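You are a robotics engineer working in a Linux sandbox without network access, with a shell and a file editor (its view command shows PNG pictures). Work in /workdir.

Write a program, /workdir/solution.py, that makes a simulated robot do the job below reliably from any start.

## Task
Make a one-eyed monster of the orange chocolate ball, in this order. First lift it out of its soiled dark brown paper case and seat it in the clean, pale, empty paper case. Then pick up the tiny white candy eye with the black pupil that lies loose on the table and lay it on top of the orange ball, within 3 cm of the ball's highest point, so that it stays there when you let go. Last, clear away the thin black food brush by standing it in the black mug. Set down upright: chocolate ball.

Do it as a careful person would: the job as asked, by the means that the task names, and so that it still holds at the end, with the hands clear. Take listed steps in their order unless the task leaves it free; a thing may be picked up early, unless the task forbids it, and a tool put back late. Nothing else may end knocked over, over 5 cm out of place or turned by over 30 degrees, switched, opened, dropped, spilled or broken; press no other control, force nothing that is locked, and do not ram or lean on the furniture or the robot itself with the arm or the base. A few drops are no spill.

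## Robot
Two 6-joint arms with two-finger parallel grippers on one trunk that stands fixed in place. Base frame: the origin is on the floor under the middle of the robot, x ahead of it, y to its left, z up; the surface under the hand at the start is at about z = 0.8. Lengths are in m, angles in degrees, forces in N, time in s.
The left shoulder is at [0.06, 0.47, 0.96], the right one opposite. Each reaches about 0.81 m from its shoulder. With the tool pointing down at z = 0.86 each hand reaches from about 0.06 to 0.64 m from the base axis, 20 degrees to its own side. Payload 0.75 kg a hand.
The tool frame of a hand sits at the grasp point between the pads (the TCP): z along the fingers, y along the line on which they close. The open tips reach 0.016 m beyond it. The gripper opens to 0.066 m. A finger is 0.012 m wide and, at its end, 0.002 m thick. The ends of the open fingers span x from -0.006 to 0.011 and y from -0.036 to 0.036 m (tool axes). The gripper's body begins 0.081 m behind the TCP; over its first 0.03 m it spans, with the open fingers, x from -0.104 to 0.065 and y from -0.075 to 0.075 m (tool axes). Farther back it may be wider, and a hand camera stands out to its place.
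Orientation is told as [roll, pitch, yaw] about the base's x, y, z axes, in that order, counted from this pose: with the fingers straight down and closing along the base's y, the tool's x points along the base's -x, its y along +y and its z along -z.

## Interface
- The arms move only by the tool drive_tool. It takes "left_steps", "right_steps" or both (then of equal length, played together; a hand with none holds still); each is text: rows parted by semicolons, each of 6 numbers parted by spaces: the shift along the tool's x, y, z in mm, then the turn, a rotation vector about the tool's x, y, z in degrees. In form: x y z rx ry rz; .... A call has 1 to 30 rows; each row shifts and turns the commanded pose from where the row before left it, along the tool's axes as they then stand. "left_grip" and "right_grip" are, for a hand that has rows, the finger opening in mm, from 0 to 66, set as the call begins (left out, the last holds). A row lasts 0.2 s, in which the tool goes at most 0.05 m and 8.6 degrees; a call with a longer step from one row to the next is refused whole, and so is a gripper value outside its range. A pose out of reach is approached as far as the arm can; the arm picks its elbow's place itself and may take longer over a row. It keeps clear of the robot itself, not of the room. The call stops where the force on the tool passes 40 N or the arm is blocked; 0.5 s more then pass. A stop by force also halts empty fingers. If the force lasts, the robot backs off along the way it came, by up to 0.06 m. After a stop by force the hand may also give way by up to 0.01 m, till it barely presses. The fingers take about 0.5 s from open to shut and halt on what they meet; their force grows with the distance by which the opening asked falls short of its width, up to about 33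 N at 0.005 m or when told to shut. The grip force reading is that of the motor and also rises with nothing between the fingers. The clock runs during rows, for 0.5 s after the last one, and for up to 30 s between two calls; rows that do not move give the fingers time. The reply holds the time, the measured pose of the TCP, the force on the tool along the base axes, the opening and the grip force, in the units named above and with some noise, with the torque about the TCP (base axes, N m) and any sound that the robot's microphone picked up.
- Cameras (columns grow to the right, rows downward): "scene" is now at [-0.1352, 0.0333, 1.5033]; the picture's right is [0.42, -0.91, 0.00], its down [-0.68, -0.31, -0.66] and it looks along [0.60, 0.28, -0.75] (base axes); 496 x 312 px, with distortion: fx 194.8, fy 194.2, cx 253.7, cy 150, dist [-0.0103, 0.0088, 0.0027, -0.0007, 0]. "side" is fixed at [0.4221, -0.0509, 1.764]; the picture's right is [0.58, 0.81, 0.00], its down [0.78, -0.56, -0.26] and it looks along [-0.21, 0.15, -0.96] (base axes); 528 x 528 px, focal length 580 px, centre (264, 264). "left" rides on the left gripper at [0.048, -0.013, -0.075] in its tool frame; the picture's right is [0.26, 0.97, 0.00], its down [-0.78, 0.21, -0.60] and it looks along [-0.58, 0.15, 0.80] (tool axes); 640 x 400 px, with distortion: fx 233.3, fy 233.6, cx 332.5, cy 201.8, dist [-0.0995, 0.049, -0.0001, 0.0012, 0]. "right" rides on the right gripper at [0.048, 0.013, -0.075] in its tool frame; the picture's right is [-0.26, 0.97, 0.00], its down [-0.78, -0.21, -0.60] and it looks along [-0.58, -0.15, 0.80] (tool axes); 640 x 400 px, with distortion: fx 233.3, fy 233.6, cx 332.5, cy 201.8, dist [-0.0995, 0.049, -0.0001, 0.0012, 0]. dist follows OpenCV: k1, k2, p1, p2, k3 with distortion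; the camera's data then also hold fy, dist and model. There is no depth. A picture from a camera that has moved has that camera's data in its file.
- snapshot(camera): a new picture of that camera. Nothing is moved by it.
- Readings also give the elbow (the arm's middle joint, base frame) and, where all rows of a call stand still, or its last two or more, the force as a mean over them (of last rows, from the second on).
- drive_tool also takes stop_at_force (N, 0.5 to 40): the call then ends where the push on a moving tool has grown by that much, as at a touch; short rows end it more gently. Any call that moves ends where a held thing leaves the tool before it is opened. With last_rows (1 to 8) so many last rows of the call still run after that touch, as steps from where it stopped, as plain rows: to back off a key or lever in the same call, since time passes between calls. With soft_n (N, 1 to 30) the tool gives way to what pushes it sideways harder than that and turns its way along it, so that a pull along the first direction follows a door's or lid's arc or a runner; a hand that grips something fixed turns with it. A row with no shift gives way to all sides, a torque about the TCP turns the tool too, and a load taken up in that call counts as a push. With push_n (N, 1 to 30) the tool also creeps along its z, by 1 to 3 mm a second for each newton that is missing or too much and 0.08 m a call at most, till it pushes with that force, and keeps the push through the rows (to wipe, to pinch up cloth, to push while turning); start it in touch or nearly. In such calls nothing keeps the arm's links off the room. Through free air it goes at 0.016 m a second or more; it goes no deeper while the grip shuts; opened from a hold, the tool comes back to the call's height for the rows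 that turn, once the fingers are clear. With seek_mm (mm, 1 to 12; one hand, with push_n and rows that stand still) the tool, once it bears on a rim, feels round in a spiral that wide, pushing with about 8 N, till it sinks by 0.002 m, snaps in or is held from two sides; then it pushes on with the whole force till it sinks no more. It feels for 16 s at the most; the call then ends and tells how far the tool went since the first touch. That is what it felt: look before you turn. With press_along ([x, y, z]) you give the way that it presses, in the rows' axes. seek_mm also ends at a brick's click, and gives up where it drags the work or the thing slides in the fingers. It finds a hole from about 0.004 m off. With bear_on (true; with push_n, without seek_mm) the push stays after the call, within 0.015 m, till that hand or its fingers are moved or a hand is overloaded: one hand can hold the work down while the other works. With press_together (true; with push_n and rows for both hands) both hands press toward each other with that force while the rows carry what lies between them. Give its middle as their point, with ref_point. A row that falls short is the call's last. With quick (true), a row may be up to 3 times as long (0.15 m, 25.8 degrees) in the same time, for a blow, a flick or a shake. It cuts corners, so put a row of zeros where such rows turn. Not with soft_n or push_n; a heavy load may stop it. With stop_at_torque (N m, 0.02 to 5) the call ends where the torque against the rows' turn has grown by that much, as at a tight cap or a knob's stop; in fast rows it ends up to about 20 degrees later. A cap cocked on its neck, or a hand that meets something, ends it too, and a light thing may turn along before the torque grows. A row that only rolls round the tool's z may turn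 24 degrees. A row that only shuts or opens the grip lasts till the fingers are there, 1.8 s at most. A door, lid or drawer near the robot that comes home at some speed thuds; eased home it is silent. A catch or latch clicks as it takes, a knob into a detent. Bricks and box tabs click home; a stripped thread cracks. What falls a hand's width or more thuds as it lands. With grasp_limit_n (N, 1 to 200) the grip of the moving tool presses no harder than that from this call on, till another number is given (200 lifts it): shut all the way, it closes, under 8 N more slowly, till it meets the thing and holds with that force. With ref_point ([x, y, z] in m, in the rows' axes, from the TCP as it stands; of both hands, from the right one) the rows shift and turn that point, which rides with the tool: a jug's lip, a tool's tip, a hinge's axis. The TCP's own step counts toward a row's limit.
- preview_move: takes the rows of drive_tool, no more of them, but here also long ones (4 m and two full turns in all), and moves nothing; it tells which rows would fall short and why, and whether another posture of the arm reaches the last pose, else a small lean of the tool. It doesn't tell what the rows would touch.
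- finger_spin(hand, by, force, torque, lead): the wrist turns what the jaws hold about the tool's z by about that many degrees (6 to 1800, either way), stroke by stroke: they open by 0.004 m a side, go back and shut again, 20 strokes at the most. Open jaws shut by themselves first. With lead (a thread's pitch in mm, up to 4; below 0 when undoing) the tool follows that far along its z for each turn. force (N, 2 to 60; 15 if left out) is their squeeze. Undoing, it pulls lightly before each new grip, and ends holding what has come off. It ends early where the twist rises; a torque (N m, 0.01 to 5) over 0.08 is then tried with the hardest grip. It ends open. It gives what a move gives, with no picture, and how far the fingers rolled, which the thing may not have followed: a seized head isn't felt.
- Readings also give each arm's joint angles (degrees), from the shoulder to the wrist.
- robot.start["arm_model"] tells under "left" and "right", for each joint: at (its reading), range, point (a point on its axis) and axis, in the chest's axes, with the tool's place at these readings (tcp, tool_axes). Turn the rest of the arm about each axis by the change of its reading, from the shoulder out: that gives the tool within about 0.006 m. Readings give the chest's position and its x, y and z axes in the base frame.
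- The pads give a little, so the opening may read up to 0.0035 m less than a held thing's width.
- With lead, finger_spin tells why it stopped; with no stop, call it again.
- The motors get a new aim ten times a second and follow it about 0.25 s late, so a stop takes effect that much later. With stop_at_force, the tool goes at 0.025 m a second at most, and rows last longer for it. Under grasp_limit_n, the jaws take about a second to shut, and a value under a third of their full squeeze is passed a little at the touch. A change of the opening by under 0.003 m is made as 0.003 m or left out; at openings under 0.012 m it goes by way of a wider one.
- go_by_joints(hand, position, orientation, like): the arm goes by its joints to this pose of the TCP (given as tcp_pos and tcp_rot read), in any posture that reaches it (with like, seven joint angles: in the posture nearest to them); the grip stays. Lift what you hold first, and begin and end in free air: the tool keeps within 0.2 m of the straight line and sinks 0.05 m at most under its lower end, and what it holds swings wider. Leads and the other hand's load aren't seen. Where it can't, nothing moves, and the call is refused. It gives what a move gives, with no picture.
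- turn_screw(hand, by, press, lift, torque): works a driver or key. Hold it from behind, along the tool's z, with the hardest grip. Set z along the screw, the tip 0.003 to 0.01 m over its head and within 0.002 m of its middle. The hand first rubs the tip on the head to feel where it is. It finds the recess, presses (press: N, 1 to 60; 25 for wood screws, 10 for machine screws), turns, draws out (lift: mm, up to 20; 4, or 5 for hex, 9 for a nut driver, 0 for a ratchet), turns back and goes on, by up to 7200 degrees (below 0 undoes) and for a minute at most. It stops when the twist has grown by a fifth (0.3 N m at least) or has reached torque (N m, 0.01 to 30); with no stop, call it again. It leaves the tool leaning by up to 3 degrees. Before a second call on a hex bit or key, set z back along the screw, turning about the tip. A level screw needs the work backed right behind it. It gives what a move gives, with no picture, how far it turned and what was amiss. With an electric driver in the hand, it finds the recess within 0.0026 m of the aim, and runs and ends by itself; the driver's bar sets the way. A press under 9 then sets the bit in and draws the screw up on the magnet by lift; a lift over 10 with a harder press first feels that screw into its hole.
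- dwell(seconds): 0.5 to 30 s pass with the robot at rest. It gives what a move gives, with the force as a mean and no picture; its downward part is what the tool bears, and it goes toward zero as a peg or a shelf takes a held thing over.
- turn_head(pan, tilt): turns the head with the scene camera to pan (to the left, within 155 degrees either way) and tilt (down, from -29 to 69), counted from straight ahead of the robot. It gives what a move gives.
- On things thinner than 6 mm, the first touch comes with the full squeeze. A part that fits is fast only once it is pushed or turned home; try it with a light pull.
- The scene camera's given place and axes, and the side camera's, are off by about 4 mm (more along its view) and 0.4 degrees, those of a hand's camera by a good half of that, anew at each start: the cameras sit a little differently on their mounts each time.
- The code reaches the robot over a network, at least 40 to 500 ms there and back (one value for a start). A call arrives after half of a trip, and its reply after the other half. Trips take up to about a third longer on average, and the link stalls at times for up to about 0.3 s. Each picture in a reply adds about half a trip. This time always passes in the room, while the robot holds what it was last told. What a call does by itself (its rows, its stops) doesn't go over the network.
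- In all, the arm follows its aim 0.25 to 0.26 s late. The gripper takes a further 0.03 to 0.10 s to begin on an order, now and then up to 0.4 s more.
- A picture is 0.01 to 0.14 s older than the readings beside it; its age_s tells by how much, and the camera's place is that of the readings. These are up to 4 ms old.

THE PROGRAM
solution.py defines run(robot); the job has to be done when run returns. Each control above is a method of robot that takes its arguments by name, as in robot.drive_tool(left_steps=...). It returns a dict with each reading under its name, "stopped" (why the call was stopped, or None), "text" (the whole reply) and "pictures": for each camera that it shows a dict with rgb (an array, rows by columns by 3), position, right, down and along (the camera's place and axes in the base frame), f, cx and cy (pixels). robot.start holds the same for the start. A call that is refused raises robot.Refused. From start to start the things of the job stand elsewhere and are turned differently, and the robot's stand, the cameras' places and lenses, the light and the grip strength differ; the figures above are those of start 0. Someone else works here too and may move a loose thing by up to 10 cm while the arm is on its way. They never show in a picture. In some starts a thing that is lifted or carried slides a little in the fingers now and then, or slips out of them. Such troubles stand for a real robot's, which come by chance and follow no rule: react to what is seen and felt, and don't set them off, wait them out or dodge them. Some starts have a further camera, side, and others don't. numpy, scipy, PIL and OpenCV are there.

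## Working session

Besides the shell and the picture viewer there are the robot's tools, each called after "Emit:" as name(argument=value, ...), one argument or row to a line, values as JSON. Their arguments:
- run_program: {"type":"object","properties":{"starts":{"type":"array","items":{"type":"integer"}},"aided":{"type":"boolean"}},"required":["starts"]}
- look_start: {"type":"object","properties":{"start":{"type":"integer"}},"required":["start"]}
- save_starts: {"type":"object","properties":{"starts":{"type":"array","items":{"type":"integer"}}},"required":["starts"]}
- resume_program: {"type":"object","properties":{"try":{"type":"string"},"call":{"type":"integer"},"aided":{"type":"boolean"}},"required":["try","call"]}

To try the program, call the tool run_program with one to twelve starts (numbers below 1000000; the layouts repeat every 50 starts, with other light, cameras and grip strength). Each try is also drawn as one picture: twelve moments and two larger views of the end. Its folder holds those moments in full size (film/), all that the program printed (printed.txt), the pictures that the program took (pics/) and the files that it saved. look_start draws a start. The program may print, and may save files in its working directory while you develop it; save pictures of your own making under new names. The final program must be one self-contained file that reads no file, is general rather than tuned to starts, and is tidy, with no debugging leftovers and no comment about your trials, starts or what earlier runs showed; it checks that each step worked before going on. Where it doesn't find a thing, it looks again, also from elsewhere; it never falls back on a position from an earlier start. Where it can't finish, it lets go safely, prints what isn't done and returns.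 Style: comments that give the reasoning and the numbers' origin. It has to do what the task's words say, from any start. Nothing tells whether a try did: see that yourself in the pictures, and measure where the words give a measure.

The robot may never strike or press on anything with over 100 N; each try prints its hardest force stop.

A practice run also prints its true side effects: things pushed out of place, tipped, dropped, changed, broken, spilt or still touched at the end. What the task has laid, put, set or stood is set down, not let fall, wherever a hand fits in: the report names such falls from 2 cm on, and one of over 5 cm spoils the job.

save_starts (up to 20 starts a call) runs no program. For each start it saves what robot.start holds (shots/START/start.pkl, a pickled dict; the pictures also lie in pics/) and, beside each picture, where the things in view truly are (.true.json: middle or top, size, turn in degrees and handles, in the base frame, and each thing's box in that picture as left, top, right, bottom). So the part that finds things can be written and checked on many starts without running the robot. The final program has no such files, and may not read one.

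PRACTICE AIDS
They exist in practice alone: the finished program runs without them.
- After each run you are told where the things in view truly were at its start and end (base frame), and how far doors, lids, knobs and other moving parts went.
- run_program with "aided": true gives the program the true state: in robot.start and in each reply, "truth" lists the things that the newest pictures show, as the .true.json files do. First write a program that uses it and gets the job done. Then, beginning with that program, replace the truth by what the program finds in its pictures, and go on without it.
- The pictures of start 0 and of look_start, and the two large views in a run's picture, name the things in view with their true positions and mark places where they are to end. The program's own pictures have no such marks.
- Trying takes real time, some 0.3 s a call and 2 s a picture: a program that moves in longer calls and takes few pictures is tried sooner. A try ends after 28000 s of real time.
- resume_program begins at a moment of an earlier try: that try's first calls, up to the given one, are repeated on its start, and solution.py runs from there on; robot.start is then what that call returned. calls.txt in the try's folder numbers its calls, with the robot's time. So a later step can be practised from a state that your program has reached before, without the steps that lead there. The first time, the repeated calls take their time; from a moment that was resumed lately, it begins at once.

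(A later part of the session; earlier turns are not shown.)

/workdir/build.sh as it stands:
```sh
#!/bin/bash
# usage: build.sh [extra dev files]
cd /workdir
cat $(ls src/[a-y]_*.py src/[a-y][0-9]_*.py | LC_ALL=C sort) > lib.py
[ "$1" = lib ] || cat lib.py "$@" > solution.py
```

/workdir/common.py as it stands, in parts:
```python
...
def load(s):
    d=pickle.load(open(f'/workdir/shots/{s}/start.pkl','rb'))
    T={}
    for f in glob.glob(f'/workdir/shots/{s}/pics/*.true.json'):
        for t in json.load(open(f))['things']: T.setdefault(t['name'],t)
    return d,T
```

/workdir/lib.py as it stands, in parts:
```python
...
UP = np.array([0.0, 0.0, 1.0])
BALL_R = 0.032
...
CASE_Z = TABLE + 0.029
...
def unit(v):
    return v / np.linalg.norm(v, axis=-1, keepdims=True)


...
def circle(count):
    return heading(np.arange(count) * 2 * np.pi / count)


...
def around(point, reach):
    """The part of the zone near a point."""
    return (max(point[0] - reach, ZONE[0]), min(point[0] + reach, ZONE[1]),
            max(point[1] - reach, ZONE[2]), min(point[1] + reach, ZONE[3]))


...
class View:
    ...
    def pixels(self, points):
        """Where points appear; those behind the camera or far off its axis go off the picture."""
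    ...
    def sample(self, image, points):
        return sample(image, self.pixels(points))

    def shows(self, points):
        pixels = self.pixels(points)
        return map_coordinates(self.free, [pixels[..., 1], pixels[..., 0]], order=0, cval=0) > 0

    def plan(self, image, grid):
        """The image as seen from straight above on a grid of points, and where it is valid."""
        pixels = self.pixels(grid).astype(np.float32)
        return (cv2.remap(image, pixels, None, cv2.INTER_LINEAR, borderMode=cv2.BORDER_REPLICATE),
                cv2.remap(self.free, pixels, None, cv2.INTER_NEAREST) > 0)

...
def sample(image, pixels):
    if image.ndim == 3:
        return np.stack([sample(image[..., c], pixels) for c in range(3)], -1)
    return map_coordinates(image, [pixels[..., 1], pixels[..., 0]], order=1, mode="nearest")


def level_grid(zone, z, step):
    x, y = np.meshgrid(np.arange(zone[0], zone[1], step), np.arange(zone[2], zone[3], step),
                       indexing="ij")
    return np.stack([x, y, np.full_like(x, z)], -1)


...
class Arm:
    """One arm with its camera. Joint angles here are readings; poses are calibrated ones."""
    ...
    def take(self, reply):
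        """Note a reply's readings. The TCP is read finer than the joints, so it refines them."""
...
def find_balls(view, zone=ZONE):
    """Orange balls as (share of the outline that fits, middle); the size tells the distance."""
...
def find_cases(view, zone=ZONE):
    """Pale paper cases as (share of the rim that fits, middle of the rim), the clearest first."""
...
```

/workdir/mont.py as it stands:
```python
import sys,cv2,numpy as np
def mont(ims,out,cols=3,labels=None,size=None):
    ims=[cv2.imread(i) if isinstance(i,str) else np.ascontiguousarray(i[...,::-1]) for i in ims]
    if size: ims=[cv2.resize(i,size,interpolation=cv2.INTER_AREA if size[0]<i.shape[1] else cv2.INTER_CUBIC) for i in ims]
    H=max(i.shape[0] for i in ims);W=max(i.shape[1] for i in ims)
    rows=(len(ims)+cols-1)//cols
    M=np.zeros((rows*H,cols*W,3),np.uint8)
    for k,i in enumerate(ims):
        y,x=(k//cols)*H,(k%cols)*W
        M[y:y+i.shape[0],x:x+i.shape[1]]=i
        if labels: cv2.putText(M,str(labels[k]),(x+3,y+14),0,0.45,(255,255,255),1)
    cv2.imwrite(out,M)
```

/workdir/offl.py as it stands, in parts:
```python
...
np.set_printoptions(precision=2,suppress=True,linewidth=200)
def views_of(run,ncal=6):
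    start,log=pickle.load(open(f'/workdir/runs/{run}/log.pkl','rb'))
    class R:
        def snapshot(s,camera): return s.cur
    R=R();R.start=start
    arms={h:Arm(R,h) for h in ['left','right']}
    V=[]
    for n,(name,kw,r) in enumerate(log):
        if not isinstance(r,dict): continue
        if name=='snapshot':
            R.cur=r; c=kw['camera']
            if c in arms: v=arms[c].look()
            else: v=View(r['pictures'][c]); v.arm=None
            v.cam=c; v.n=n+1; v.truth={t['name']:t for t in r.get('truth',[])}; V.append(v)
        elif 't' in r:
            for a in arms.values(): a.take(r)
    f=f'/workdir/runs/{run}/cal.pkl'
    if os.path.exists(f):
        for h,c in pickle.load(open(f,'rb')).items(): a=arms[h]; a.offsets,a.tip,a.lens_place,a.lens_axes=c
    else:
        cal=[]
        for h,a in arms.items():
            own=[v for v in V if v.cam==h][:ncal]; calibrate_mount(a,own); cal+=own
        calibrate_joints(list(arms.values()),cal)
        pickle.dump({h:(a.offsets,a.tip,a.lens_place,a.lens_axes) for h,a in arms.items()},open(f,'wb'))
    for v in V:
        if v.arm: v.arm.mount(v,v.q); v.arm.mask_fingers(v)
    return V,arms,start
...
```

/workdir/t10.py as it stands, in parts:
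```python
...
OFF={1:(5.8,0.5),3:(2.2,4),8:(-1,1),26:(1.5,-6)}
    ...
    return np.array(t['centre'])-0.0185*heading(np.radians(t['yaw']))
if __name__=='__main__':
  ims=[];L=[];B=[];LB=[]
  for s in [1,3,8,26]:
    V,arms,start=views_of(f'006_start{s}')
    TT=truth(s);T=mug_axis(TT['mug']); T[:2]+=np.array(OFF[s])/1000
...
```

View /workdir/runs/008_start8/film.png

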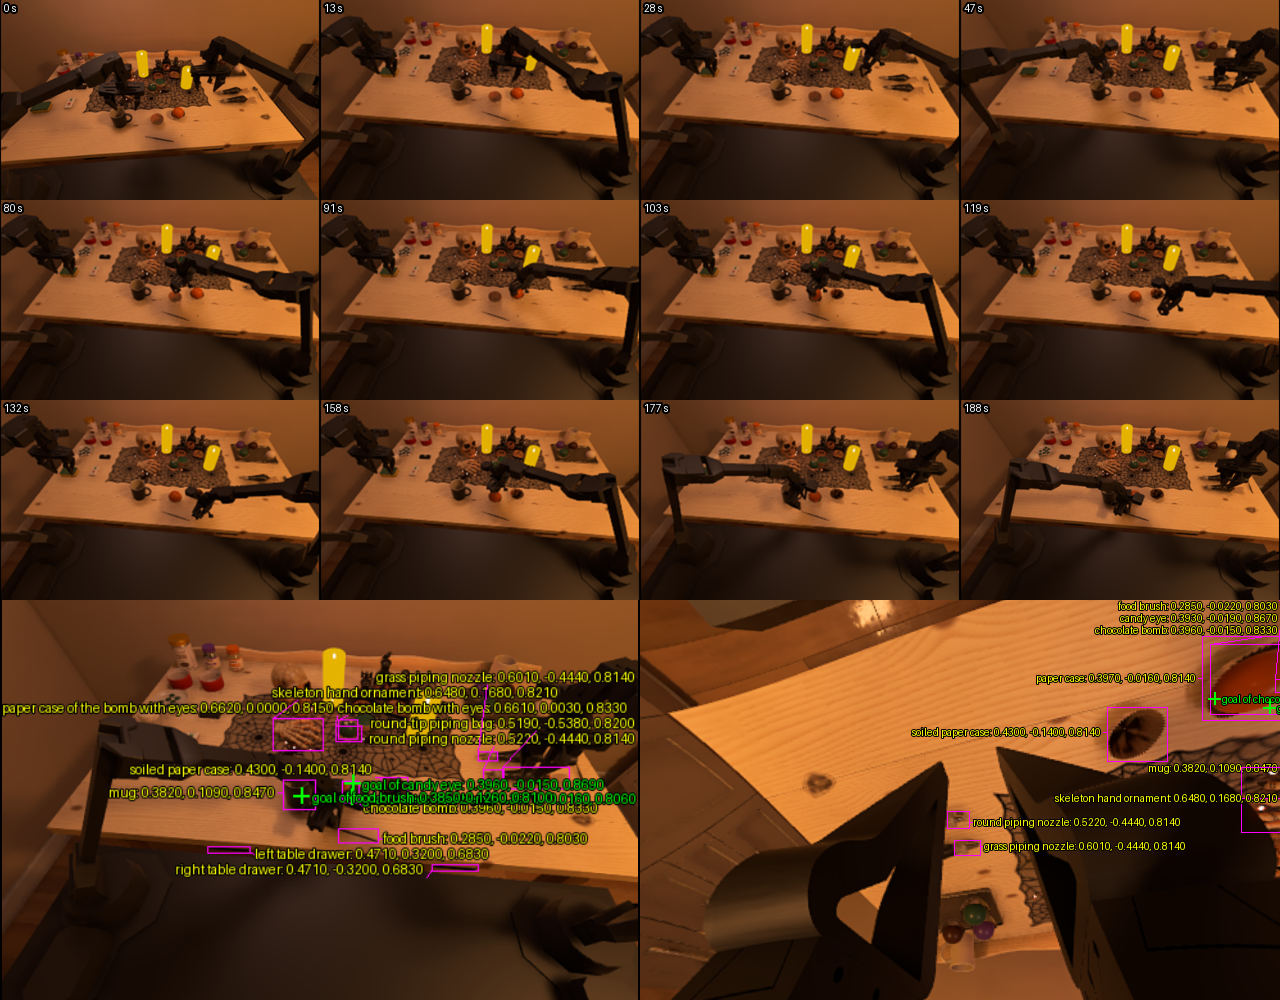

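```bash
cd /workdir && cat > lg.py <<'E'
import pickle,sys,numpy as np
np.set_printoptions(precision=1,suppress=True,linewidth=200)
start,log=pickle.load(open(f'runs/{sys.argv[1]}/log.pkl','rb'))
a=int(sys.argv[2]) if len(sys.argv)>2 else 0; b=int(sys.argv[3]) if len(sys.argv)>3 else 9999
last={}
names=['chocolate bomb','paper case','candy eye','food brush','mug','soiled paper case']
for n,(name,kw,r) in enumerate([('start',{},start)]+log):
    if not isinstance(r,dict): print(n,name,'REFUSED',r); continue
    ch=''
    for t in r.get('truth',[]):
        if t['name'] in names:
            c=np.r_[np.array(t['centre'])*1000,t['yaw'],t['tilt']]
            if t['name'] in last and np.abs(c-last[t['name']]).max()>0.5: ch+=' %s%s'%(t['name'][:9],c.astype(int))
            last[t['name']]=c
    if not a<=n<=b: continue
    if name=='snapshot':
        if ch: print(n,'  snap',ch)
        continue
    h='left' if 'left_steps' in kw or kw.get('hand')=='left' else 'right'
    if 't' in r: print(n,'%.1f'%r['t'],h[0],kw.get(h+'_steps','').count(';')+1,np.array(r[h+'_tcp_pos'])*1000,'F',np.array(r[h+'_contact_force']),'o %.1f'%(r[h+'_opening']*1000),r[h+'_finger_force'],kw.get(h+'_grip',''),(r['stopped'] or '')[:60],ch,r.get('sound',''))
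E
python lg.py 008_start8 50; echo; python lg.py 008_start3 48;  python -c "
import pickle
s,l=pickle.load(open('runs/008_start8/log.pkl','rb'));print(l[-1][2]['text']); print(l[-1][2].keys())"
```

```text
50 102.9 r 5 [397.6 -16.3 868.2] F [2.1 3.1 5. ] o 62.7 6.7    chocolate[396 -17 855 -78   0] 
51 104.4 r 4 [397.3 -16.2 866.3] F [2.7 2.3 4.6] o 62.7 6.5    chocolate[396 -17 853 -78   0] 
53 107.0 r 8 [397.4 -15.7 846.6] F [1.8 1.8 7.8] o 62.7 7.0    chocolate[396 -16 833 -78   0] 
55 109.2 r 6 [397.1 -16.7 843.6] F [3.9 4.  4.5] o 65.8 0.1 66   chocolate[395 -16 833 -78   1] paper cas[396 -17 815 -96   1] 
56 111.7 r 9 [395.8 -17.8 862.4] F [-0.1  1.9 -9.3] o 66.0 0.0    chocolate[395 -17 833 -77   0] paper cas[396 -17 814 -96   0] 
57 114.2 r 9 [384.8 -33.8 920.9] F [13.9 19.1 -1.5] o 66.0 0.0    
59 118.8 r 14 [ 285.7 -158.5  897.6] F [10.1 13.2 -1.3] o 66.0 0.1    
60 121.0 r 6 [ 285.7 -159.   897.2] F [ 7.4  7.8 -6.2] o 24.0 0.2 24   
62 123.8 r 9 [ 299.9 -141.8  829.4] F [ -8.2 -10.2   3.9] o 24.0 0.1    
64 125.7 r 4 [ 301.  -140.9  825.5] F [-5.1 -7.2  4.7] o 24.0 0.0    
65 127.2 r 4 [ 299.7 -139.6  825.7] F [-6.3 -7.6  1.7] o 24.0 0.0    
66 128.8 r 4 [ 298.3 -142.8  823.4] F [-1.7 -0.8  1.8] o 24.0 0.0    
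67 130.2 r 4 [ 300.9 -141.9  825.6] F [ 0.9  0.5 -8.9] o 24.0 0.1    
68 132.2 r 6 [ 300.1 -141.6  817.4] F [ 0.6 -1.   9.1] o 23.8 0.1    
70 139.2 r 6 [ 300.8 -141.7  817.3] F [ 1.9 -0.1 11.9] o 12.7 4.1 0   
72 141.8 r 8 [ 298.8 -141.5  836.9] F [ -1.4  -0.6 -10. ] o 9.6 6.4    candy eye[ 297 -143  822   12    2] 
74 144.7 r 9 [ 287.2 -159.2  895.5] F [ 8.4 12.2 -4.5] o 9.6 6.0    candy eye[ 285 -161  881   12    3] 
75 148.5 r 15 [381.9 -35.4 956. ] F [-14.8 -18.   -5.7] o 9.6 5.8    candy eye[380 -37 941  12   2] 
77 151.4 r 9 [396.1 -14.7 893.2] F [-12.7 -18.1  -0.1] o 9.6 6.5    candy eye[394 -17 878  12   2] 
78 152.9 r 4 [397.9 -15.1 893.2] F [12.6 17.5  0. ] o 9.6 6.2    candy eye[396 -17 878  12   2] 
79 154.5 r 4 [397.8 -15.3 893.3] F [11.  14.8 -0.9] o 9.6 6.2    
80 156.0 r 4 [397.4 -15.6 893. ] F [13.7 16.4 -2.6] o 9.6 6.1    candy eye[395 -18 878  12   2] 
81   snap  candy eye[395 -18 877  12   2]
82 158.3 r 6 [395.6 -16.9 881.3] F [5.  5.2 9.2] o 9.5 5.9    chocolate[395 -16 833 -77   0] candy eye[393 -19 866  13   5] 
83 159.8 r 4 [396.9 -15.2 882. ] F [-12.9 -15.9   2. ] o 9.6 6.3    chocolate[396 -15 833 -77   1] paper cas[396 -16 814 -96   0] candy eye[395 -17 867  13   6] 
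85 162.3 r 6 [397.2 -13.8 880.9] F [-0.8 -1.3  4. ] o 23.6 0.0 24   chocolate[396 -15 833 -77   0] paper cas[397 -16 814 -96   0] candy eye[393 -19 867  13   9] 
87 165.1 r 9 [396.8 -15.3 899.3] F [ 0.2  0.2 -7. ] o 23.6 0.0    
88 167.6 r 9 [381.  -36.9 954.7] F [12.3 14.6 -0.5] o 23.6 0.0    
90 172.4 r 18 [ 299.1 -354.  1069. ] F [11.3  6.3  3.8] o 23.6 0.0    
91 176.8 l 18 [306.   45.8 890.3] F [-9.7 13.8  1.2] o 66.0 0.1    mug[382 109 847 -99   0] 
92 178.9 l 6 [306.7  44.6 890.3] F [-10.7  14.1  -0.9] o 24.1 0.0 24   
94 182.0 l 9 [298.2  15.9 832. ] F [-8.5 16.   4. ] o 24.1 0.0    
95 183.5 l 4 [298.2  13.9 832.9] F [-1.5  3.9 -2.9] o 24.1 0.1    
97 185.9 l 7 [296.9  14.1 821.4] F [ 2.4  0.  14. ] o 24.6 1.5    
99 187.9 l 6 [295.1  13.6 821.6] F [ 3.3 -5.1  1.3] o 6.3 0.1 0 stopped in row 1 (left hand): the force on the tool passed i  food brus[ 285  -22  803 -105    0] 

49 99.6 r 17 [396.6  67.8 883.3] F [-17.9 -28.9  -3.9] o 62.5 2.9    chocolate[395  69 864 -77   1] 
51 101.3 r 4 [395.3  66.8 866.1] F [-16.1 -25.1  -1.3] o 62.5 2.8    chocolate[394  68 847 -77   2] 
52 102.8 r 4 [397.6  68.4 873.1] F [ -7.7 -11.3  -7.6] o 62.5 3.6    chocolate[396  70 854 -77   1] 
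53 104.2 r 4 [397.4  67.9 871.4] F [18.  29.2 -1.3] o 62.5 3.1    chocolate[397  70 853 -77   1] 
55 106.6 r 8 [397.5  67.6 853. ] F [3.8 6.1 5.7] o 62.5 2.8    chocolate[397  69 834 -77   1] 
57 109.1 r 6 [397.5  67.7 853. ] F [ -6.3 -12.4  -2.5] o 66.0 0.0 66   chocolate[397  68 833 -77   0] 
58 111.5 r 9 [397.7  67.2 873.4] F [-2.5 -1.1 -7.2] o 66.0 0.0    
59 113.7 r 8 [383.6  43.4 922.5] F [17.1 24.7 -0.6] o 66.0 0.0    
61 119.6 r 21 [ 299.9 -362.6 1073.7] F [13.3  6.1  5.6] o 66.0 0.1    
62 125.0 l 24 [241.4 -86.7 887.3] F [-7.1 25.5 -0.7] o 66.0 0.0    
63 127.2 l 6 [241.7 -88.3 887. ] F [-5.6 18.3 -0.7] o 24.0 0.0 24   
65 129.9 l 9 [ 247.6 -113.6  827.7] F [-9.5 30.9  1.2] o 24.0 0.0    
67 131.5 l 4 [ 248.4 -116.   823.4] F [-10.5  31.9   1.9] o 24.0 0.0    
68 133.0 l 4 [ 248.3 -115.4  821. ] F [  8.6 -30.2   2.9] o 24.0 0.0    
69 134.4 l 4 [ 248.1 -113.9  820.9] F [-0.5  1.4 -2.1] o 24.0 0.1    
70 135.8 l 4 [ 248.2 -113.8  820.8] F [  5.1 -18.8  -2. ] o 24.0 0.1    
71 137.5 l 5 [ 248.1 -113.8  820.7] F [  4.5 -17.7  16. ] o 24.0 0.1    
73 140.9 l 6 [ 242.4 -116.1  820.8] F [  1.2 -12.7  13. ] o 9.7 9.6 0   candy eye[ 245 -107  802  -55    1] 
75 143.3 l 8 [ 243.2 -110.7  828.7] F [-1.7  4.9 -8.6] o 9.5 9.1    candy eye[ 245 -102  810  -56    2] 
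77 146.0 l 9 [241.5 -89.1 877. ] F [  8.8 -31.8  -1.1] o 9.5 8.9    candy eye[242 -80 859 -55   2] 
78 148.8 l 11 [375.3  60.5 953.8] F [-3.9  5.8 -3.2] o 0.0 0.5  stopped in row 9 (left hand): the held thing left the tool;   candy eye[368  35 802 -10   0] 
t: 187.9
left_tcp_pos: [0.2951, 0.0136, 0.8216]
left_tcp_rot: [-1.4, -20.8, -102.3]
left_contact_force: [3.3, -5.1, 1.3]
left_mean force: [-0.21, 3.59, 15.05]
left_wrist_torque: [0.23, 0.15, -0.12]
left_opening: 0.0063
left_finger_force: 0.1
left_joint angles: [56.7, 33.8, 0.0, 90.3, 22.7, 44.4, -60.7]
left_elbow: [0.1789, 0.289, 1.176]
right_tcp_pos: [0.2973, -0.3547, 1.0693]
right_tcp_rot: [1.0, -1.1, 2.7]
right_contact_force: [-0.5, 0.1, -1.8]
right_mean force: [5.67, 2.66, 0.13]
right_wrist_torque: [0.03, -0.29, -0.05]
right_opening: 0.0236
right_finger_force: 0.0
right_joint angles: [25.5, -18.9, 0.0, 107.7, 0.5, 89.8, 22.7]
right_elbow: [0.023, -0.488, 1.2629]
left joints allow a turn about the tool's z of: [110.0, -230.0]
chest position: [-0.0001, -0.0001, 0.96]
chest axes: [[1.0, 0.0, 0.0], [0.0, 1.0, 0.0], [0.0, 0.0, 1.0]]
head pan, tilt: [5.0, 51.9]
stops so far: 1, the hardest at 40 N
stopped in row 1 (left hand): the force on the tool passed its limit at 40 N (the readings are from after the stop); the commanded pose is now the measured one
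dict_keys(['stopped', 'text', 't', 'left_tcp_pos', 'left_tcp_rot', 'left_contact_force', 'left_mean force', 'left_wrist_torque', 'left_opening', 'left_finger_force', 'left_joint angles', 'left_elbow', 'right_tcp_pos', 'right_tcp_rot', 'right_contact_force', 'right_mean force', 'right_wrist_torque', 'right_opening', 'right_finger_force', 'right_joint angles', 'right_elbow', "left joints allow a turn about the tool's z of", 'chest position', 'chest axes', 'head pan, tilt', 'stops so far', 'stopped in row 1 (left hand)', 'truth', 'pictures'])
```

```bash
cd /workdir && cat > pm.py <<'E'
import sys,glob
from mont import mont
run=sys.argv[1]; a,b=int(sys.argv[2]),int(sys.argv[3]); cols=int(sys.argv[4]) if len(sys.argv)>4 else 3
fs=[f for f in sorted(glob.glob(f'runs/{run}/pics/*.png')) if f.split('/')[-1][:3].isdigit() and a<=int(f.split('/')[-1][:3])<=b]
w=int(sys.argv[5]) if len(sys.argv)>5 else 480
mont(fs,'pics/a.png',cols,labels=[f.split('/')[-1][:-4] for f in fs],size=(w,w*5//8))
E
python pm.py 008_start8 41 99 4 420
```

```text
(no output)
```

View /workdir/pics/a.png

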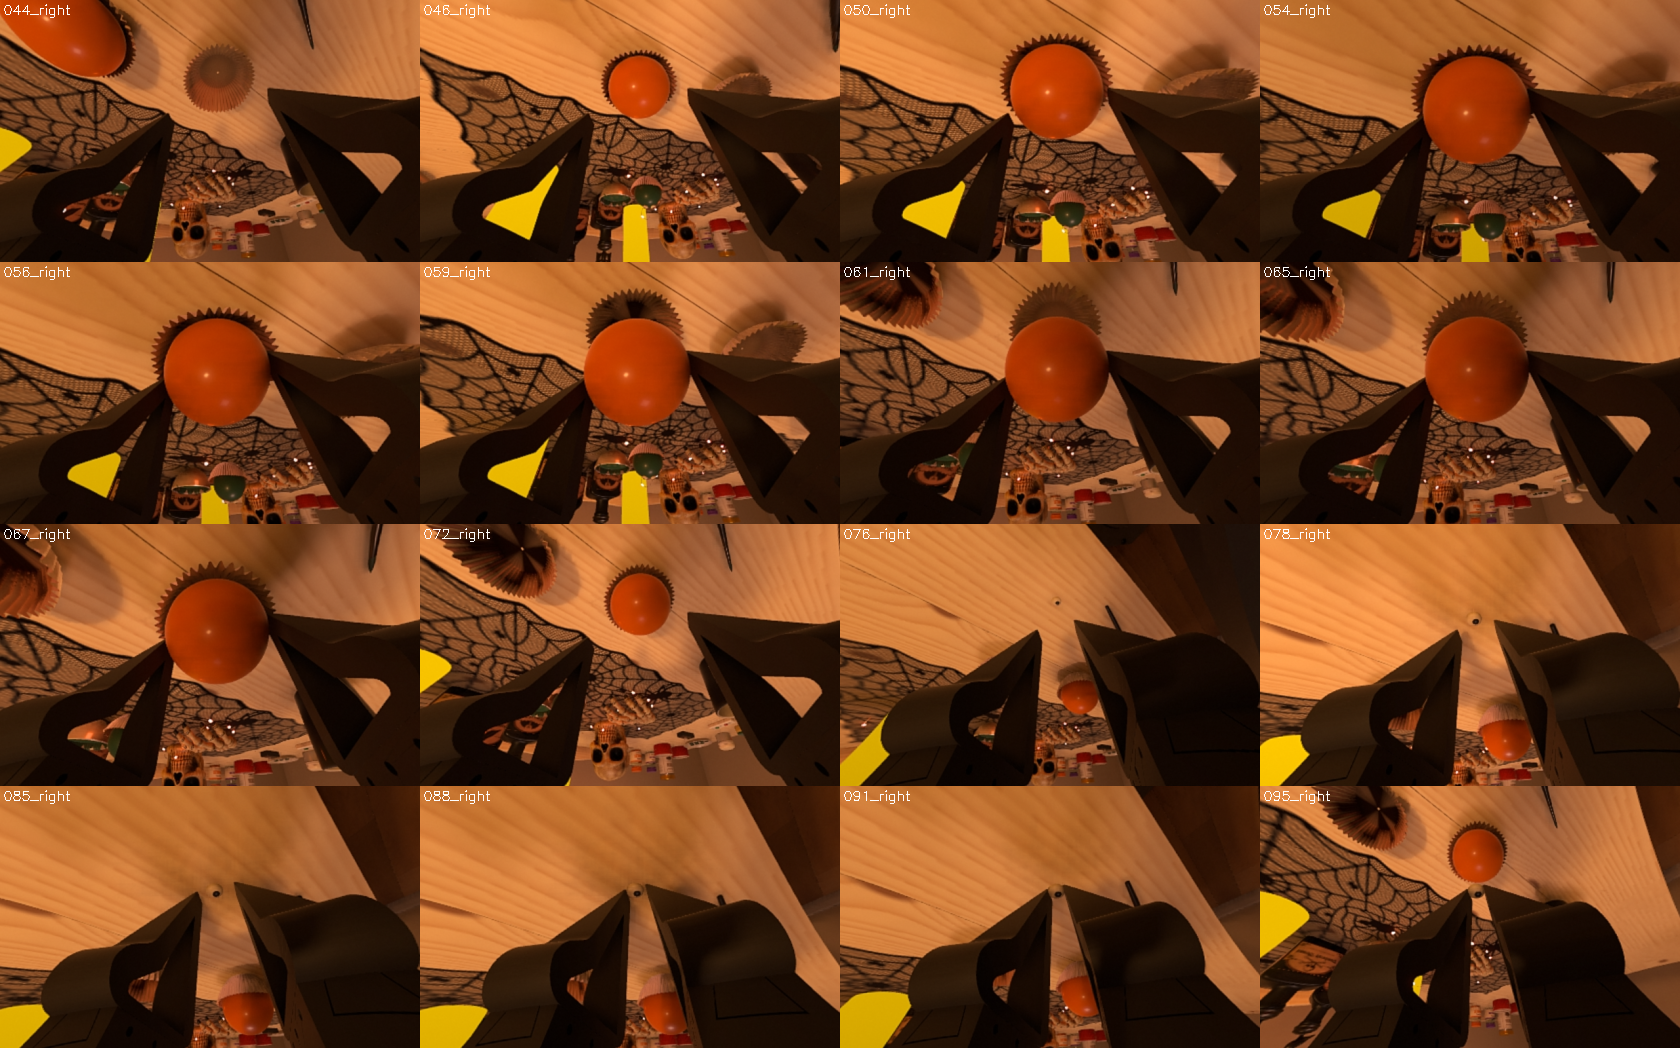

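```bash
cd /workdir && sed -i 's/def views_of(run,ncal=6)/def views_of(run,ncal=None)/; s/^    start,log=pickle.load(open(f.\/workdir\/runs\/{run}\/log.pkl.,.rb.))/&\n    ncal=ncal or (6 if run[:3]=="006" else 7)/' offl.py && cat > t15.py <<'E'
from offl import *
D=[]
for run in ['008_start3','008_start8','006_start1','006_start26','006_start3']:
    start,log=pickle.load(open(f'runs/{run}/log.pkl','rb'))
    class R: pass
    R.start=start; arms={h:Arm(R,h) for h in ['left','right']}
    for name,kw,r in log:
        if name=='drive_tool':
            h='left' if 'left_steps' in kw else 'right'; a=arms[h]; a.take(r)
            D.append((np.degrees(a.q[2]-a.chain.straight),np.linalg.norm(r[h+'_contact_force'])))
D=np.array(D)
for lo in range(15,90,5):
    m=(D[:,0]>=lo)&(D[:,0]<lo+5)
    if m.any(): print(lo,m.sum(),D[m,1].max().round(1),end=' | ')
print()
ims=[]
for run in ['008_start3','008_start8']:
    V,arms,start=views_of(run)
    for v in V[15:24]:
        b=find_balls(v)
        if b and np.linalg.norm(b[0][1]-v.place)<0.115:
            w=b[0][1]-v.place; e=unit(np.cross(w,UP)); f=unit(np.cross(w,e)); c=circle(40)
            P=v.place+unit(w)+np.tan(np.arcsin(BALL_R/np.linalg.norm(w))+0.012)*(c[:,:1]*e+c[:,1:2]*f)
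            cv2.fillPoly(v.free,[v.pixels(P).astype(np.int32)],0)
            print(run,v.n,b[0][1]*1000,[(f,m*1000) for f,m in find_cases(v)])
            if run[-1]=='3' and len(ims)<1 or v.n==47: ims.append(np.clip((v.rgb[:260,190:450]-[120,30,0])*[3,6,6],0,255).astype(np.uint8))
mont(ims,'pics/a.png',2,size=(600,600))
E
python t15.py
```

```text
15 2 33.8 | 20 1 37.0 | 25 1 33.1 | 30 23 34.3 | 35 51 35.9 | 40 24 33.0 | 45 7 30.8 | 50 13 24.0 | 55 8 23.7 | 60 15 26.6 | 65 53 23.8 | 70 6 20.5 | 75 66 20.4 | 80 32 21.7 | 85 26 18.3 | 
008_start3 41 [430.86 -83.95 833.95] []
008_start3 44 [430.87 -83.8  833.7 ] []
008_start3 46 [431.19 -83.98 833.85] []
008_start3 48 [430.27 -85.38 869.11] []
008_start3 50 [394.52  75.64 864.59] [(np.float64(0.26666666666666666), array([401.35,  77.24, 829.  ]))]
008_start3 54 [395.39  75.74 852.84] []
008_start3 56 [395.84  75.28 834.36] []
008_start8 40 [ 430.52 -139.62  833.36] []
008_start8 43 [ 430.3  -139.08  833.77] []
008_start8 45 [ 430.13 -138.56  833.28] [(np.float64(0.425), array([603.47, -96.78, 829.  ]))]
008_start8 47 [ 430.33 -138.8   875.23] []
008_start8 49 [397.93 -16.34 873.97] [(np.float64(0.3416666666666667), array([395.3 , -14.98, 829.  ]))]
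008_start8 52 [396.11 -16.28 852.72] [(np.float64(0.6583333333333333), array([564.44, 218.7 , 829.  ]))]
008_start8 54 [396.27 -15.72 832.89] []
```

View /workdir/pics/a.png

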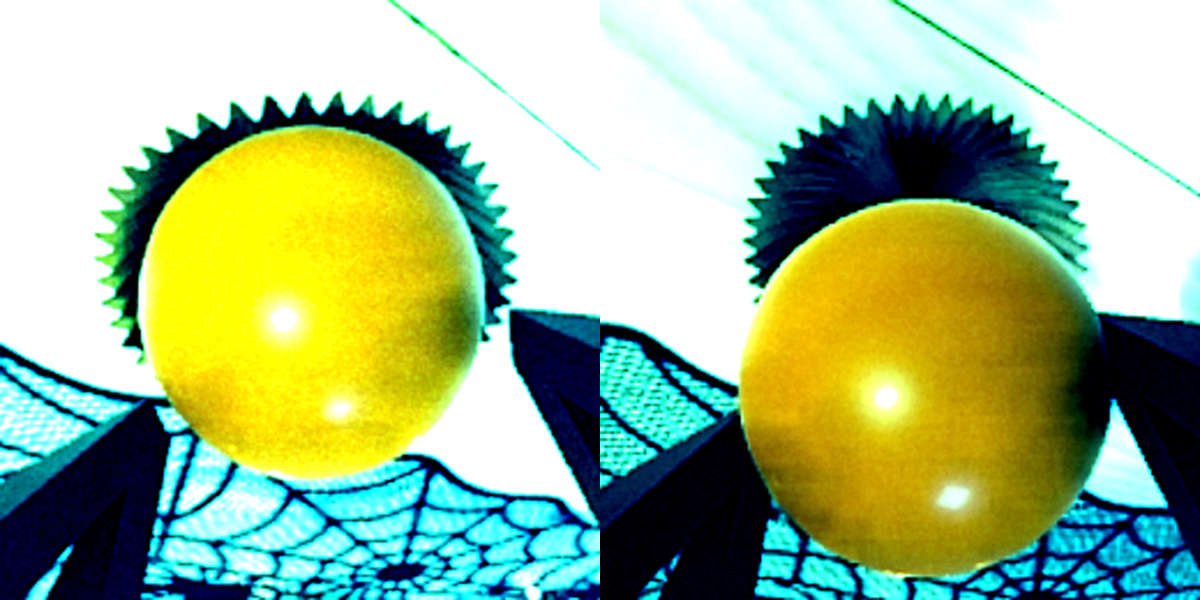

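```bash
cd /workdir && cat > t16.py <<'E'
from offl import *
from t10 import OFF
def hide(v,b):
    w=b-v.place; e=unit(np.cross(w,UP)); f=unit(np.cross(w,e)); c=circle(40)
    P=v.place+unit(w)+np.tan(np.arcsin(BALL_R/np.linalg.norm(w))+0.012)*(c[:,:1]*e+c[:,1:2]*f)
    cv2.fillPoly(v.free,[v.pixels(P).astype(np.int32)],0)
def teeth(v,m,N=48,reach=0.012,step=0.0007,radii=(0.037,0.0385)):
    d=np.arange(-reach,reach+1e-6,step); C=m+np.stack(np.meshgrid(d,d,[0],indexing='ij'),-1)[:,:,0]
    out=circle(4*N); L=np.log(v.rgb@np.float32([0,1,1.5])+10); S=0
    for r in radii:
        P=C[:,:,None]+r*out; px=v.pixels(P); g=sample(L,px); ok=v.shows(P)
        # per tooth complex amplitude
        z=uniform_filter1d(g*np.tile([1,0,-1,0],N),8,axis=-1,mode='wrap')+1j*uniform_filter1d(g*np.tile([0,1,0,-1],N),8,axis=-1,mode='wrap')
        ok=uniform_filter1d(ok*1.0,8,axis=-1,mode='wrap')>0.99
        S=S+(ok*z/(np.abs(z)+0.015)).mean(-1)
    S=np.abs(S)/len(radii); i=np.unravel_index(S.argmax(),S.shape)
    return S[i],C[i],S,ok[i].mean()
if __name__=='__main__':
  ims=[]
  for s in [1,3,8,26]:
    V,arms,start=views_of(f'006_start{s}'); v=V[20]; m=find_cases(v)[0][1]
    print(s,[(N,'%.2f'%t[0],(t[1]-m)[:2]*1000) for N in (44,46,47,48,49,50) for t in [teeth(v,m,N,0.003,0.0005)]])
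  for run,n,m in [('008_start3',50,[.39474,.07538,.829]),('008_start3',54,[.39474,.07538,.829]),('008_start8',49,[.3968,-.01668,.829]),('008_start8',52,[.3968,-.01668,.829])]:
    V,arms,start=views_of(run); v=[v for v in V if v.n==n][0]; hide(v,find_balls(v)[0][1]); m=np.array(m)
    s,c,S,ok=teeth(v,m); print(run,n,s,ok,(c-m)*1000)
    p,o=v.plan(v.rgb,level_grid(around(m,0.06),CASE_Z,0.0004)); p[~o]*=.4; cv2.circle(p,(150,150),96,(0,255,0),1)
    ims+=[np.clip(p*1.3,0,255).astype(np.uint8),np.repeat(np.clip(S/s*255,0,255).astype(np.uint8)[...,None],3,2)]
  mont(ims,'pics/a.png',4,size=(300,300))
E
python t16.py
```

```text
1 [(44, '0.25', array([ 2.5, -1.5])), (46, '0.29', array([ 0. , -0.5])), (47, '0.31', array([-0.5,  0.5])), (48, '0.43', array([-0.5,  2. ])), (49, '0.40', array([-2. ,  2.5])), (50, '0.43', array([0.5, 0. ]))]
3 [(44, '0.28', array([ 3., -1.])), (46, '0.23', array([ 1.5, -3. ])), (47, '0.36', array([ 2.5, -2.5])), (48, '0.43', array([ 2., -1.])), (49, '0.49', array([ 1. , -0.5])), (50, '0.47', array([0. , 0.5]))]
8 [(44, '0.29', array([-3. , -1.5])), (46, '0.30', array([ 3., -3.])), (47, '0.36', array([ 3. , -1.5])), (48, '0.41', array([2.5, 0.5])), (49, '0.47', array([1.5, 1. ])), (50, '0.46', array([0. , 0.5]))]
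26 [(44, '0.22', array([3., 1.])), (46, '0.24', array([1. , 0.5])), (47, '0.24', array([0., 2.])), (48, '0.41', array([ 3., -1.])), (49, '0.37', array([2.5, 0. ])), (50, '0.43', array([1. , 0.5]))]
008_start3 50 0.1786314973847044 0.4635416666666667 [ 4.1 -0.8  0. ]
008_start3 54 0.2103383951406864 0.4635416666666667 [ 3.4 -0.8  0. ]
008_start8 49 0.23336359743618482 0.46875 [-1.5 -0.1  0. ]
008_start8 52 0.25415499463370467 0.453125 [-1.5 -0.1  0. ]
```

View /workdir/pics/a.png

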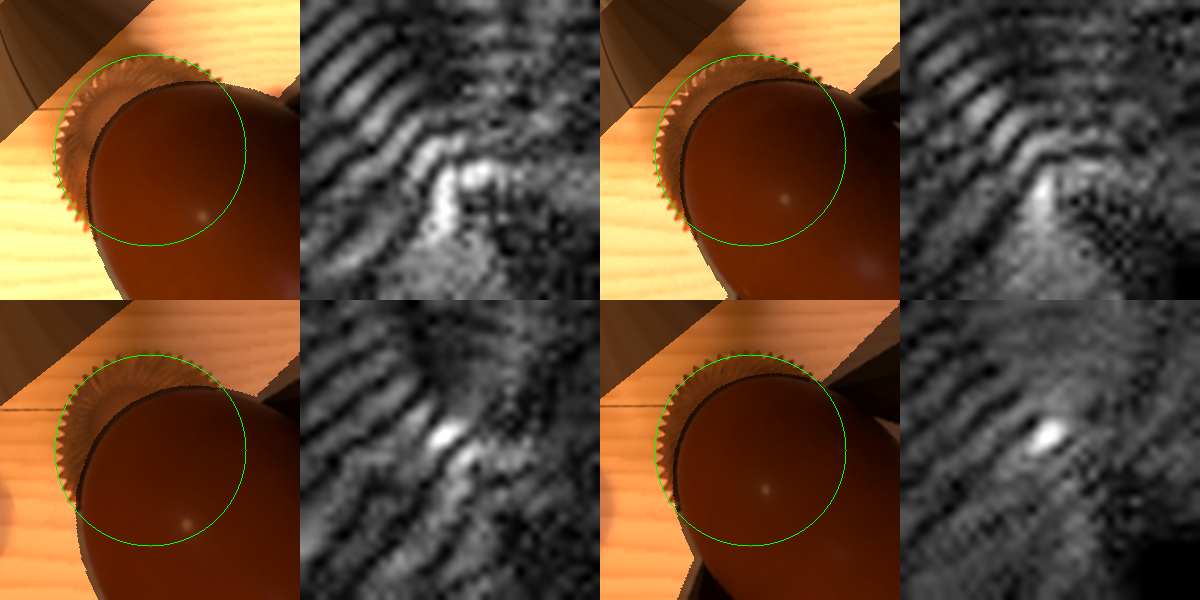

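```bash
cd /workdir && cat build.sh && wc -l src/*.py && cat src/a_head.py src/b_const.py src/c_view.py
```

```text
#!/bin/bash
# usage: build.sh [extra dev files]
cd /workdir
cat $(ls src/[a-y]_*.py src/[a-y][0-9]_*.py | LC_ALL=C sort) > lib.py
[ "$1" = lib ] || cat lib.py "$@" > solution.py
   16 src/a_head.py
   88 src/b_const.py
  106 src/c_view.py
  242 src/d_arm.py
  140 src/e_cal.py
   42 src/exp1.py
   37 src/exp2.py
   38 src/exp3.py
   14 src/exp4.py
   61 src/f1_ball.py
   30 src/f2_eye.py
   97 src/f3_case.py
   63 src/f4_brush.py
   68 src/g_room.py
  312 src/h_job.py
   62 src/kin0.py
   25 src/z_dev.py
 1441 total
"""One-eyed chocolate monster: ball into the clean case, eye onto the ball, brush into the mug.

The arms' readings are off by several degrees and their joints stick, while the ball leaves
1 mm of play on either side of the open fingers. So the program first calibrates itself (each
hand camera against its fingertips, the joints against the table's pattern), then measures every
thing from close by just before it acts, and checks each step in a new picture.

Units are m, s, N and radians, unless a name or a comment says otherwise.
"""
import itertools

import cv2
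import numpy as np
from scipy.ndimage import binary_closing, grey_closing, label, map_coordinates, uniform_filter1d
from scipy.optimize import least_squares

# ---------------------------------------------------------------- sizes

TABLE = 0.8                     # height of the table top
UP = np.array([0.0, 0.0, 1.0])
BALL_R = 0.032
BALL_Z = TABLE + 0.033          # its middle, when it rests on a case's paper floor
CASE_R = 0.0385                 # middle of the pleated rim
CASE_Z = TABLE + 0.029
EYE_H = 0.004
EYE_R = 0.0053
PUPIL_R = 0.0025
BRUSH_L = 0.153
BRUSH_Z = TABLE + 0.003         # its axis, when it lies on the table
MUG_R = 0.039
RIM_R = 0.0372                  # middle of its pale rim
MUG_Z = TABLE + 0.095
MUG_FLOOR = TABLE + 0.007

# The part of the table in which the hands can work: x from, x to, y from, y to.
ZONE = (0.16, 0.62, -0.36, 0.50)
BACK_X, BACK_Z = 0.645, 0.96    # behind it stand the decorations, the nearest candle this high

# The gripper in tool axes. The fingers are wedges that end in an edge 9.7 mm long and 2.2 mm
# thick. All poses below are those of TIP, the point midway between the two edges.
TIP = np.array([0.0035, 0.0, 0.0165])
TIP_HALF = 0.0049
TIP_THICK = 0.0022
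FLARE_NEAR, FLARE_FAR = 0.208, 0.354    # slopes of a wedge's sides, toward and away from the camera
FLARE_OUT, FLARE_IN = 0.406, 0.095      # slopes of its back and of its pad
FULL_OPEN = 66                          # mm


class Trouble(Exception):
    """A step did not go as planned; it can be begun anew from a fresh look."""


# ---------------------------------------------------------------- geometry

def unit(v):
    return v / np.linalg.norm(v, axis=-1, keepdims=True)


def rot(vector):
    return cv2.Rodrigues(np.asarray(vector, float))[0]


def rotvec(matrix):
    return cv2.Rodrigues(np.ascontiguousarray(matrix))[0].ravel()


def angle_about(axis, a, b):
    """The turn about a unit axis that brings a into the half plane of b."""
    return np.arctan2(axis @ np.cross(a, b), a @ b - (a @ axis) * (b @ axis))


def heading(angle):
    return np.stack([np.cos(angle), np.sin(angle), np.zeros_like(angle)], -1)


def circle(count):
    return heading(np.arange(count) * 2 * np.pi / count)


def attitude(yaw, lean):
    """Tool axes with the jaws level and the fingers leaning from straight down toward yaw."""
    return rot(UP * yaw) @ rot([0.0, -lean, 0.0]) @ np.diag([-1.0, 1.0, -1.0])


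def at_height(point, z):
    return np.array([point[0], point[1], z])


def around(point, reach):
    """The part of the zone near a point."""
    return (max(point[0] - reach, ZONE[0]), min(point[0] + reach, ZONE[1]),
            max(point[1] - reach, ZONE[2]), min(point[1] + reach, ZONE[3]))


def in_zone(points, zone):
    x, y = points[..., 0], points[..., 1]
    return (zone[0] < x) & (x < zone[1]) & (zone[2] < y) & (y < zone[3])


def apart(a, b):
    """Distance in plan."""
    return float(np.hypot(a[0] - b[0], a[1] - b[1]))


# ---------------------------------------------------------------- pictures

class View:
    """A picture with the pose and the lens of its camera."""

    def __init__(self, picture):
        self.rgb = picture["rgb"].astype(np.float32)
        self.place = np.array(picture["position"], float)
        self.axes = np.column_stack([picture["right"], picture["down"], picture["along"]])
        self.f = picture["f"]
        self.lens = np.array([[self.f, 0, picture["cx"]],
                              [0, picture.get("fy", self.f), picture["cy"]], [0, 0, 1]])
        self.dist = np.array(picture.get("dist", np.zeros(5)), float)
        self.free = np.ones(self.rgb.shape[:2], np.uint8)   # 0 where the own fingers hide the room
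        self.grey = self.rgb[..., 0] + self.rgb[..., 1] + 10    # the warm light has little blue

    def pixels(self, points):
        """Where points appear; those behind the camera or far off its axis go off the picture."""
        local = (np.asarray(points) - self.place) @ self.axes
        depth = np.maximum(local[..., 2], 1e-6)
        x, y = np.clip(local[..., 0] / depth, -4, 4), np.clip(local[..., 1] / depth, -4, 4)
        k1, k2, p1, p2, k3 = self.dist
        rr = x * x + y * y
        gain = np.where(rr < 4, 1 + rr * (k1 + rr * (k2 + rr * k3)), 9.0)
        u = x * gain + 2 * p1 * x * y + p2 * (rr + 2 * x * x)
        v = y * gain + p1 * (rr + 2 * y * y) + 2 * p2 * x * y
        return np.stack([self.lens[0, 0] * u + self.lens[0, 2],
                         self.lens[1, 1] * v + self.lens[1, 2]], -1)

    def rays(self, pixels):
        flat = cv2.undistortPointsIter(np.asarray(pixels, float).reshape(-1, 1, 2), self.lens,
                                       self.dist, None, None, (cv2.TERM_CRITERIA_COUNT, 20, 0))
        return unit(np.column_stack([flat[:, 0], np.ones(len(flat))]) @ self.axes.T)

    def on_level(self, pixels, z):
        rays = self.rays(pixels)
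        return self.place + rays * (z - self.place[2]) / np.minimum(rays[:, 2:], -1e-3)

    def sample(self, image, points):
        return sample(image, self.pixels(points))

    def shows(self, points):
        pixels = self.pixels(points)
        return map_coordinates(self.free, [pixels[..., 1], pixels[..., 0]], order=0, cval=0) > 0

    def plan(self, image, grid):
        """The image as seen from straight above on a grid of points, and where it is valid."""
        pixels = self.pixels(grid).astype(np.float32)
        return (cv2.remap(image, pixels, None, cv2.INTER_LINEAR, borderMode=cv2.BORDER_REPLICATE),
                cv2.remap(self.free, pixels, None, cv2.INTER_NEAREST) > 0)

    def wood(self):
        """The grey of the bare table, which fills at least a quarter of any picture of it."""
        return np.percentile(self.grey[self.free > 0], 80)

    def threads(self, middle, radius):
        """The share of a level circle's light that is lost to dark lines under 6 mm wide."""
        points = middle + radius * circle(int(2 * np.pi * radius / 0.0005))
        grey, shown = self.sample(self.grey, points), self.shows(points)
        return np.sum(shown * (1 - grey / grey_closing(grey, 13, mode="wrap"))) / max(shown.sum(), 1)


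def sample(image, pixels):
    if image.ndim == 3:
        return np.stack([sample(image[..., c], pixels) for c in range(3)], -1)
    return map_coordinates(image, [pixels[..., 1], pixels[..., 0]], order=1, mode="nearest")


def level_grid(zone, z, step):
    x, y = np.meshgrid(np.arange(zone[0], zone[1], step), np.arange(zone[2], zone[3], step),
                       indexing="ij")
    return np.stack([x, y, np.full_like(x, z)], -1)


def blur(image, sigma, valid=None):
    """Gaussian mean, over the valid pixels alone if these are given."""
    if valid is None:
        return cv2.GaussianBlur(image.astype(np.float32), (0, 0), sigma)
    return blur(image * valid, sigma) / (blur(valid, sigma) + 1e-6)


def disc(radius):
    size = 2 * int(round(radius)) + 1
    return cv2.getStructuringElement(cv2.MORPH_ELLIPSE, (size, size))


def ring(radius):
    """A kernel that holds just the rim of a disc."""
    return disc(radius) - np.pad(disc(radius - 1), 1)


def peaks(score, least, gap):
    """Rows and columns of a score's local maxima, the highest first."""
    found = np.argwhere((score > least) & (score == cv2.dilate(score, disc(gap))))
    return found[np.argsort(-score[tuple(found.T)])]


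def half_way(profiles, starts, span):
    """For each row, the fractional index at which a step from starts to starts + span is half done."""
    part = np.take_along_axis(profiles, (starts[:, None] + np.arange(span + 1))[..., None], 1)
    step = part[:, -2:].mean(1) - part[:, :2].mean(1)
    done = np.einsum("nkc,nc->nk", part - part[:, :2].mean(1, keepdims=True), step)
    done = np.clip(done / ((step ** 2).sum(1, keepdims=True) + 1e-6), 0, 1)
    return starts + span + 0.5 - done.sum(1)
```

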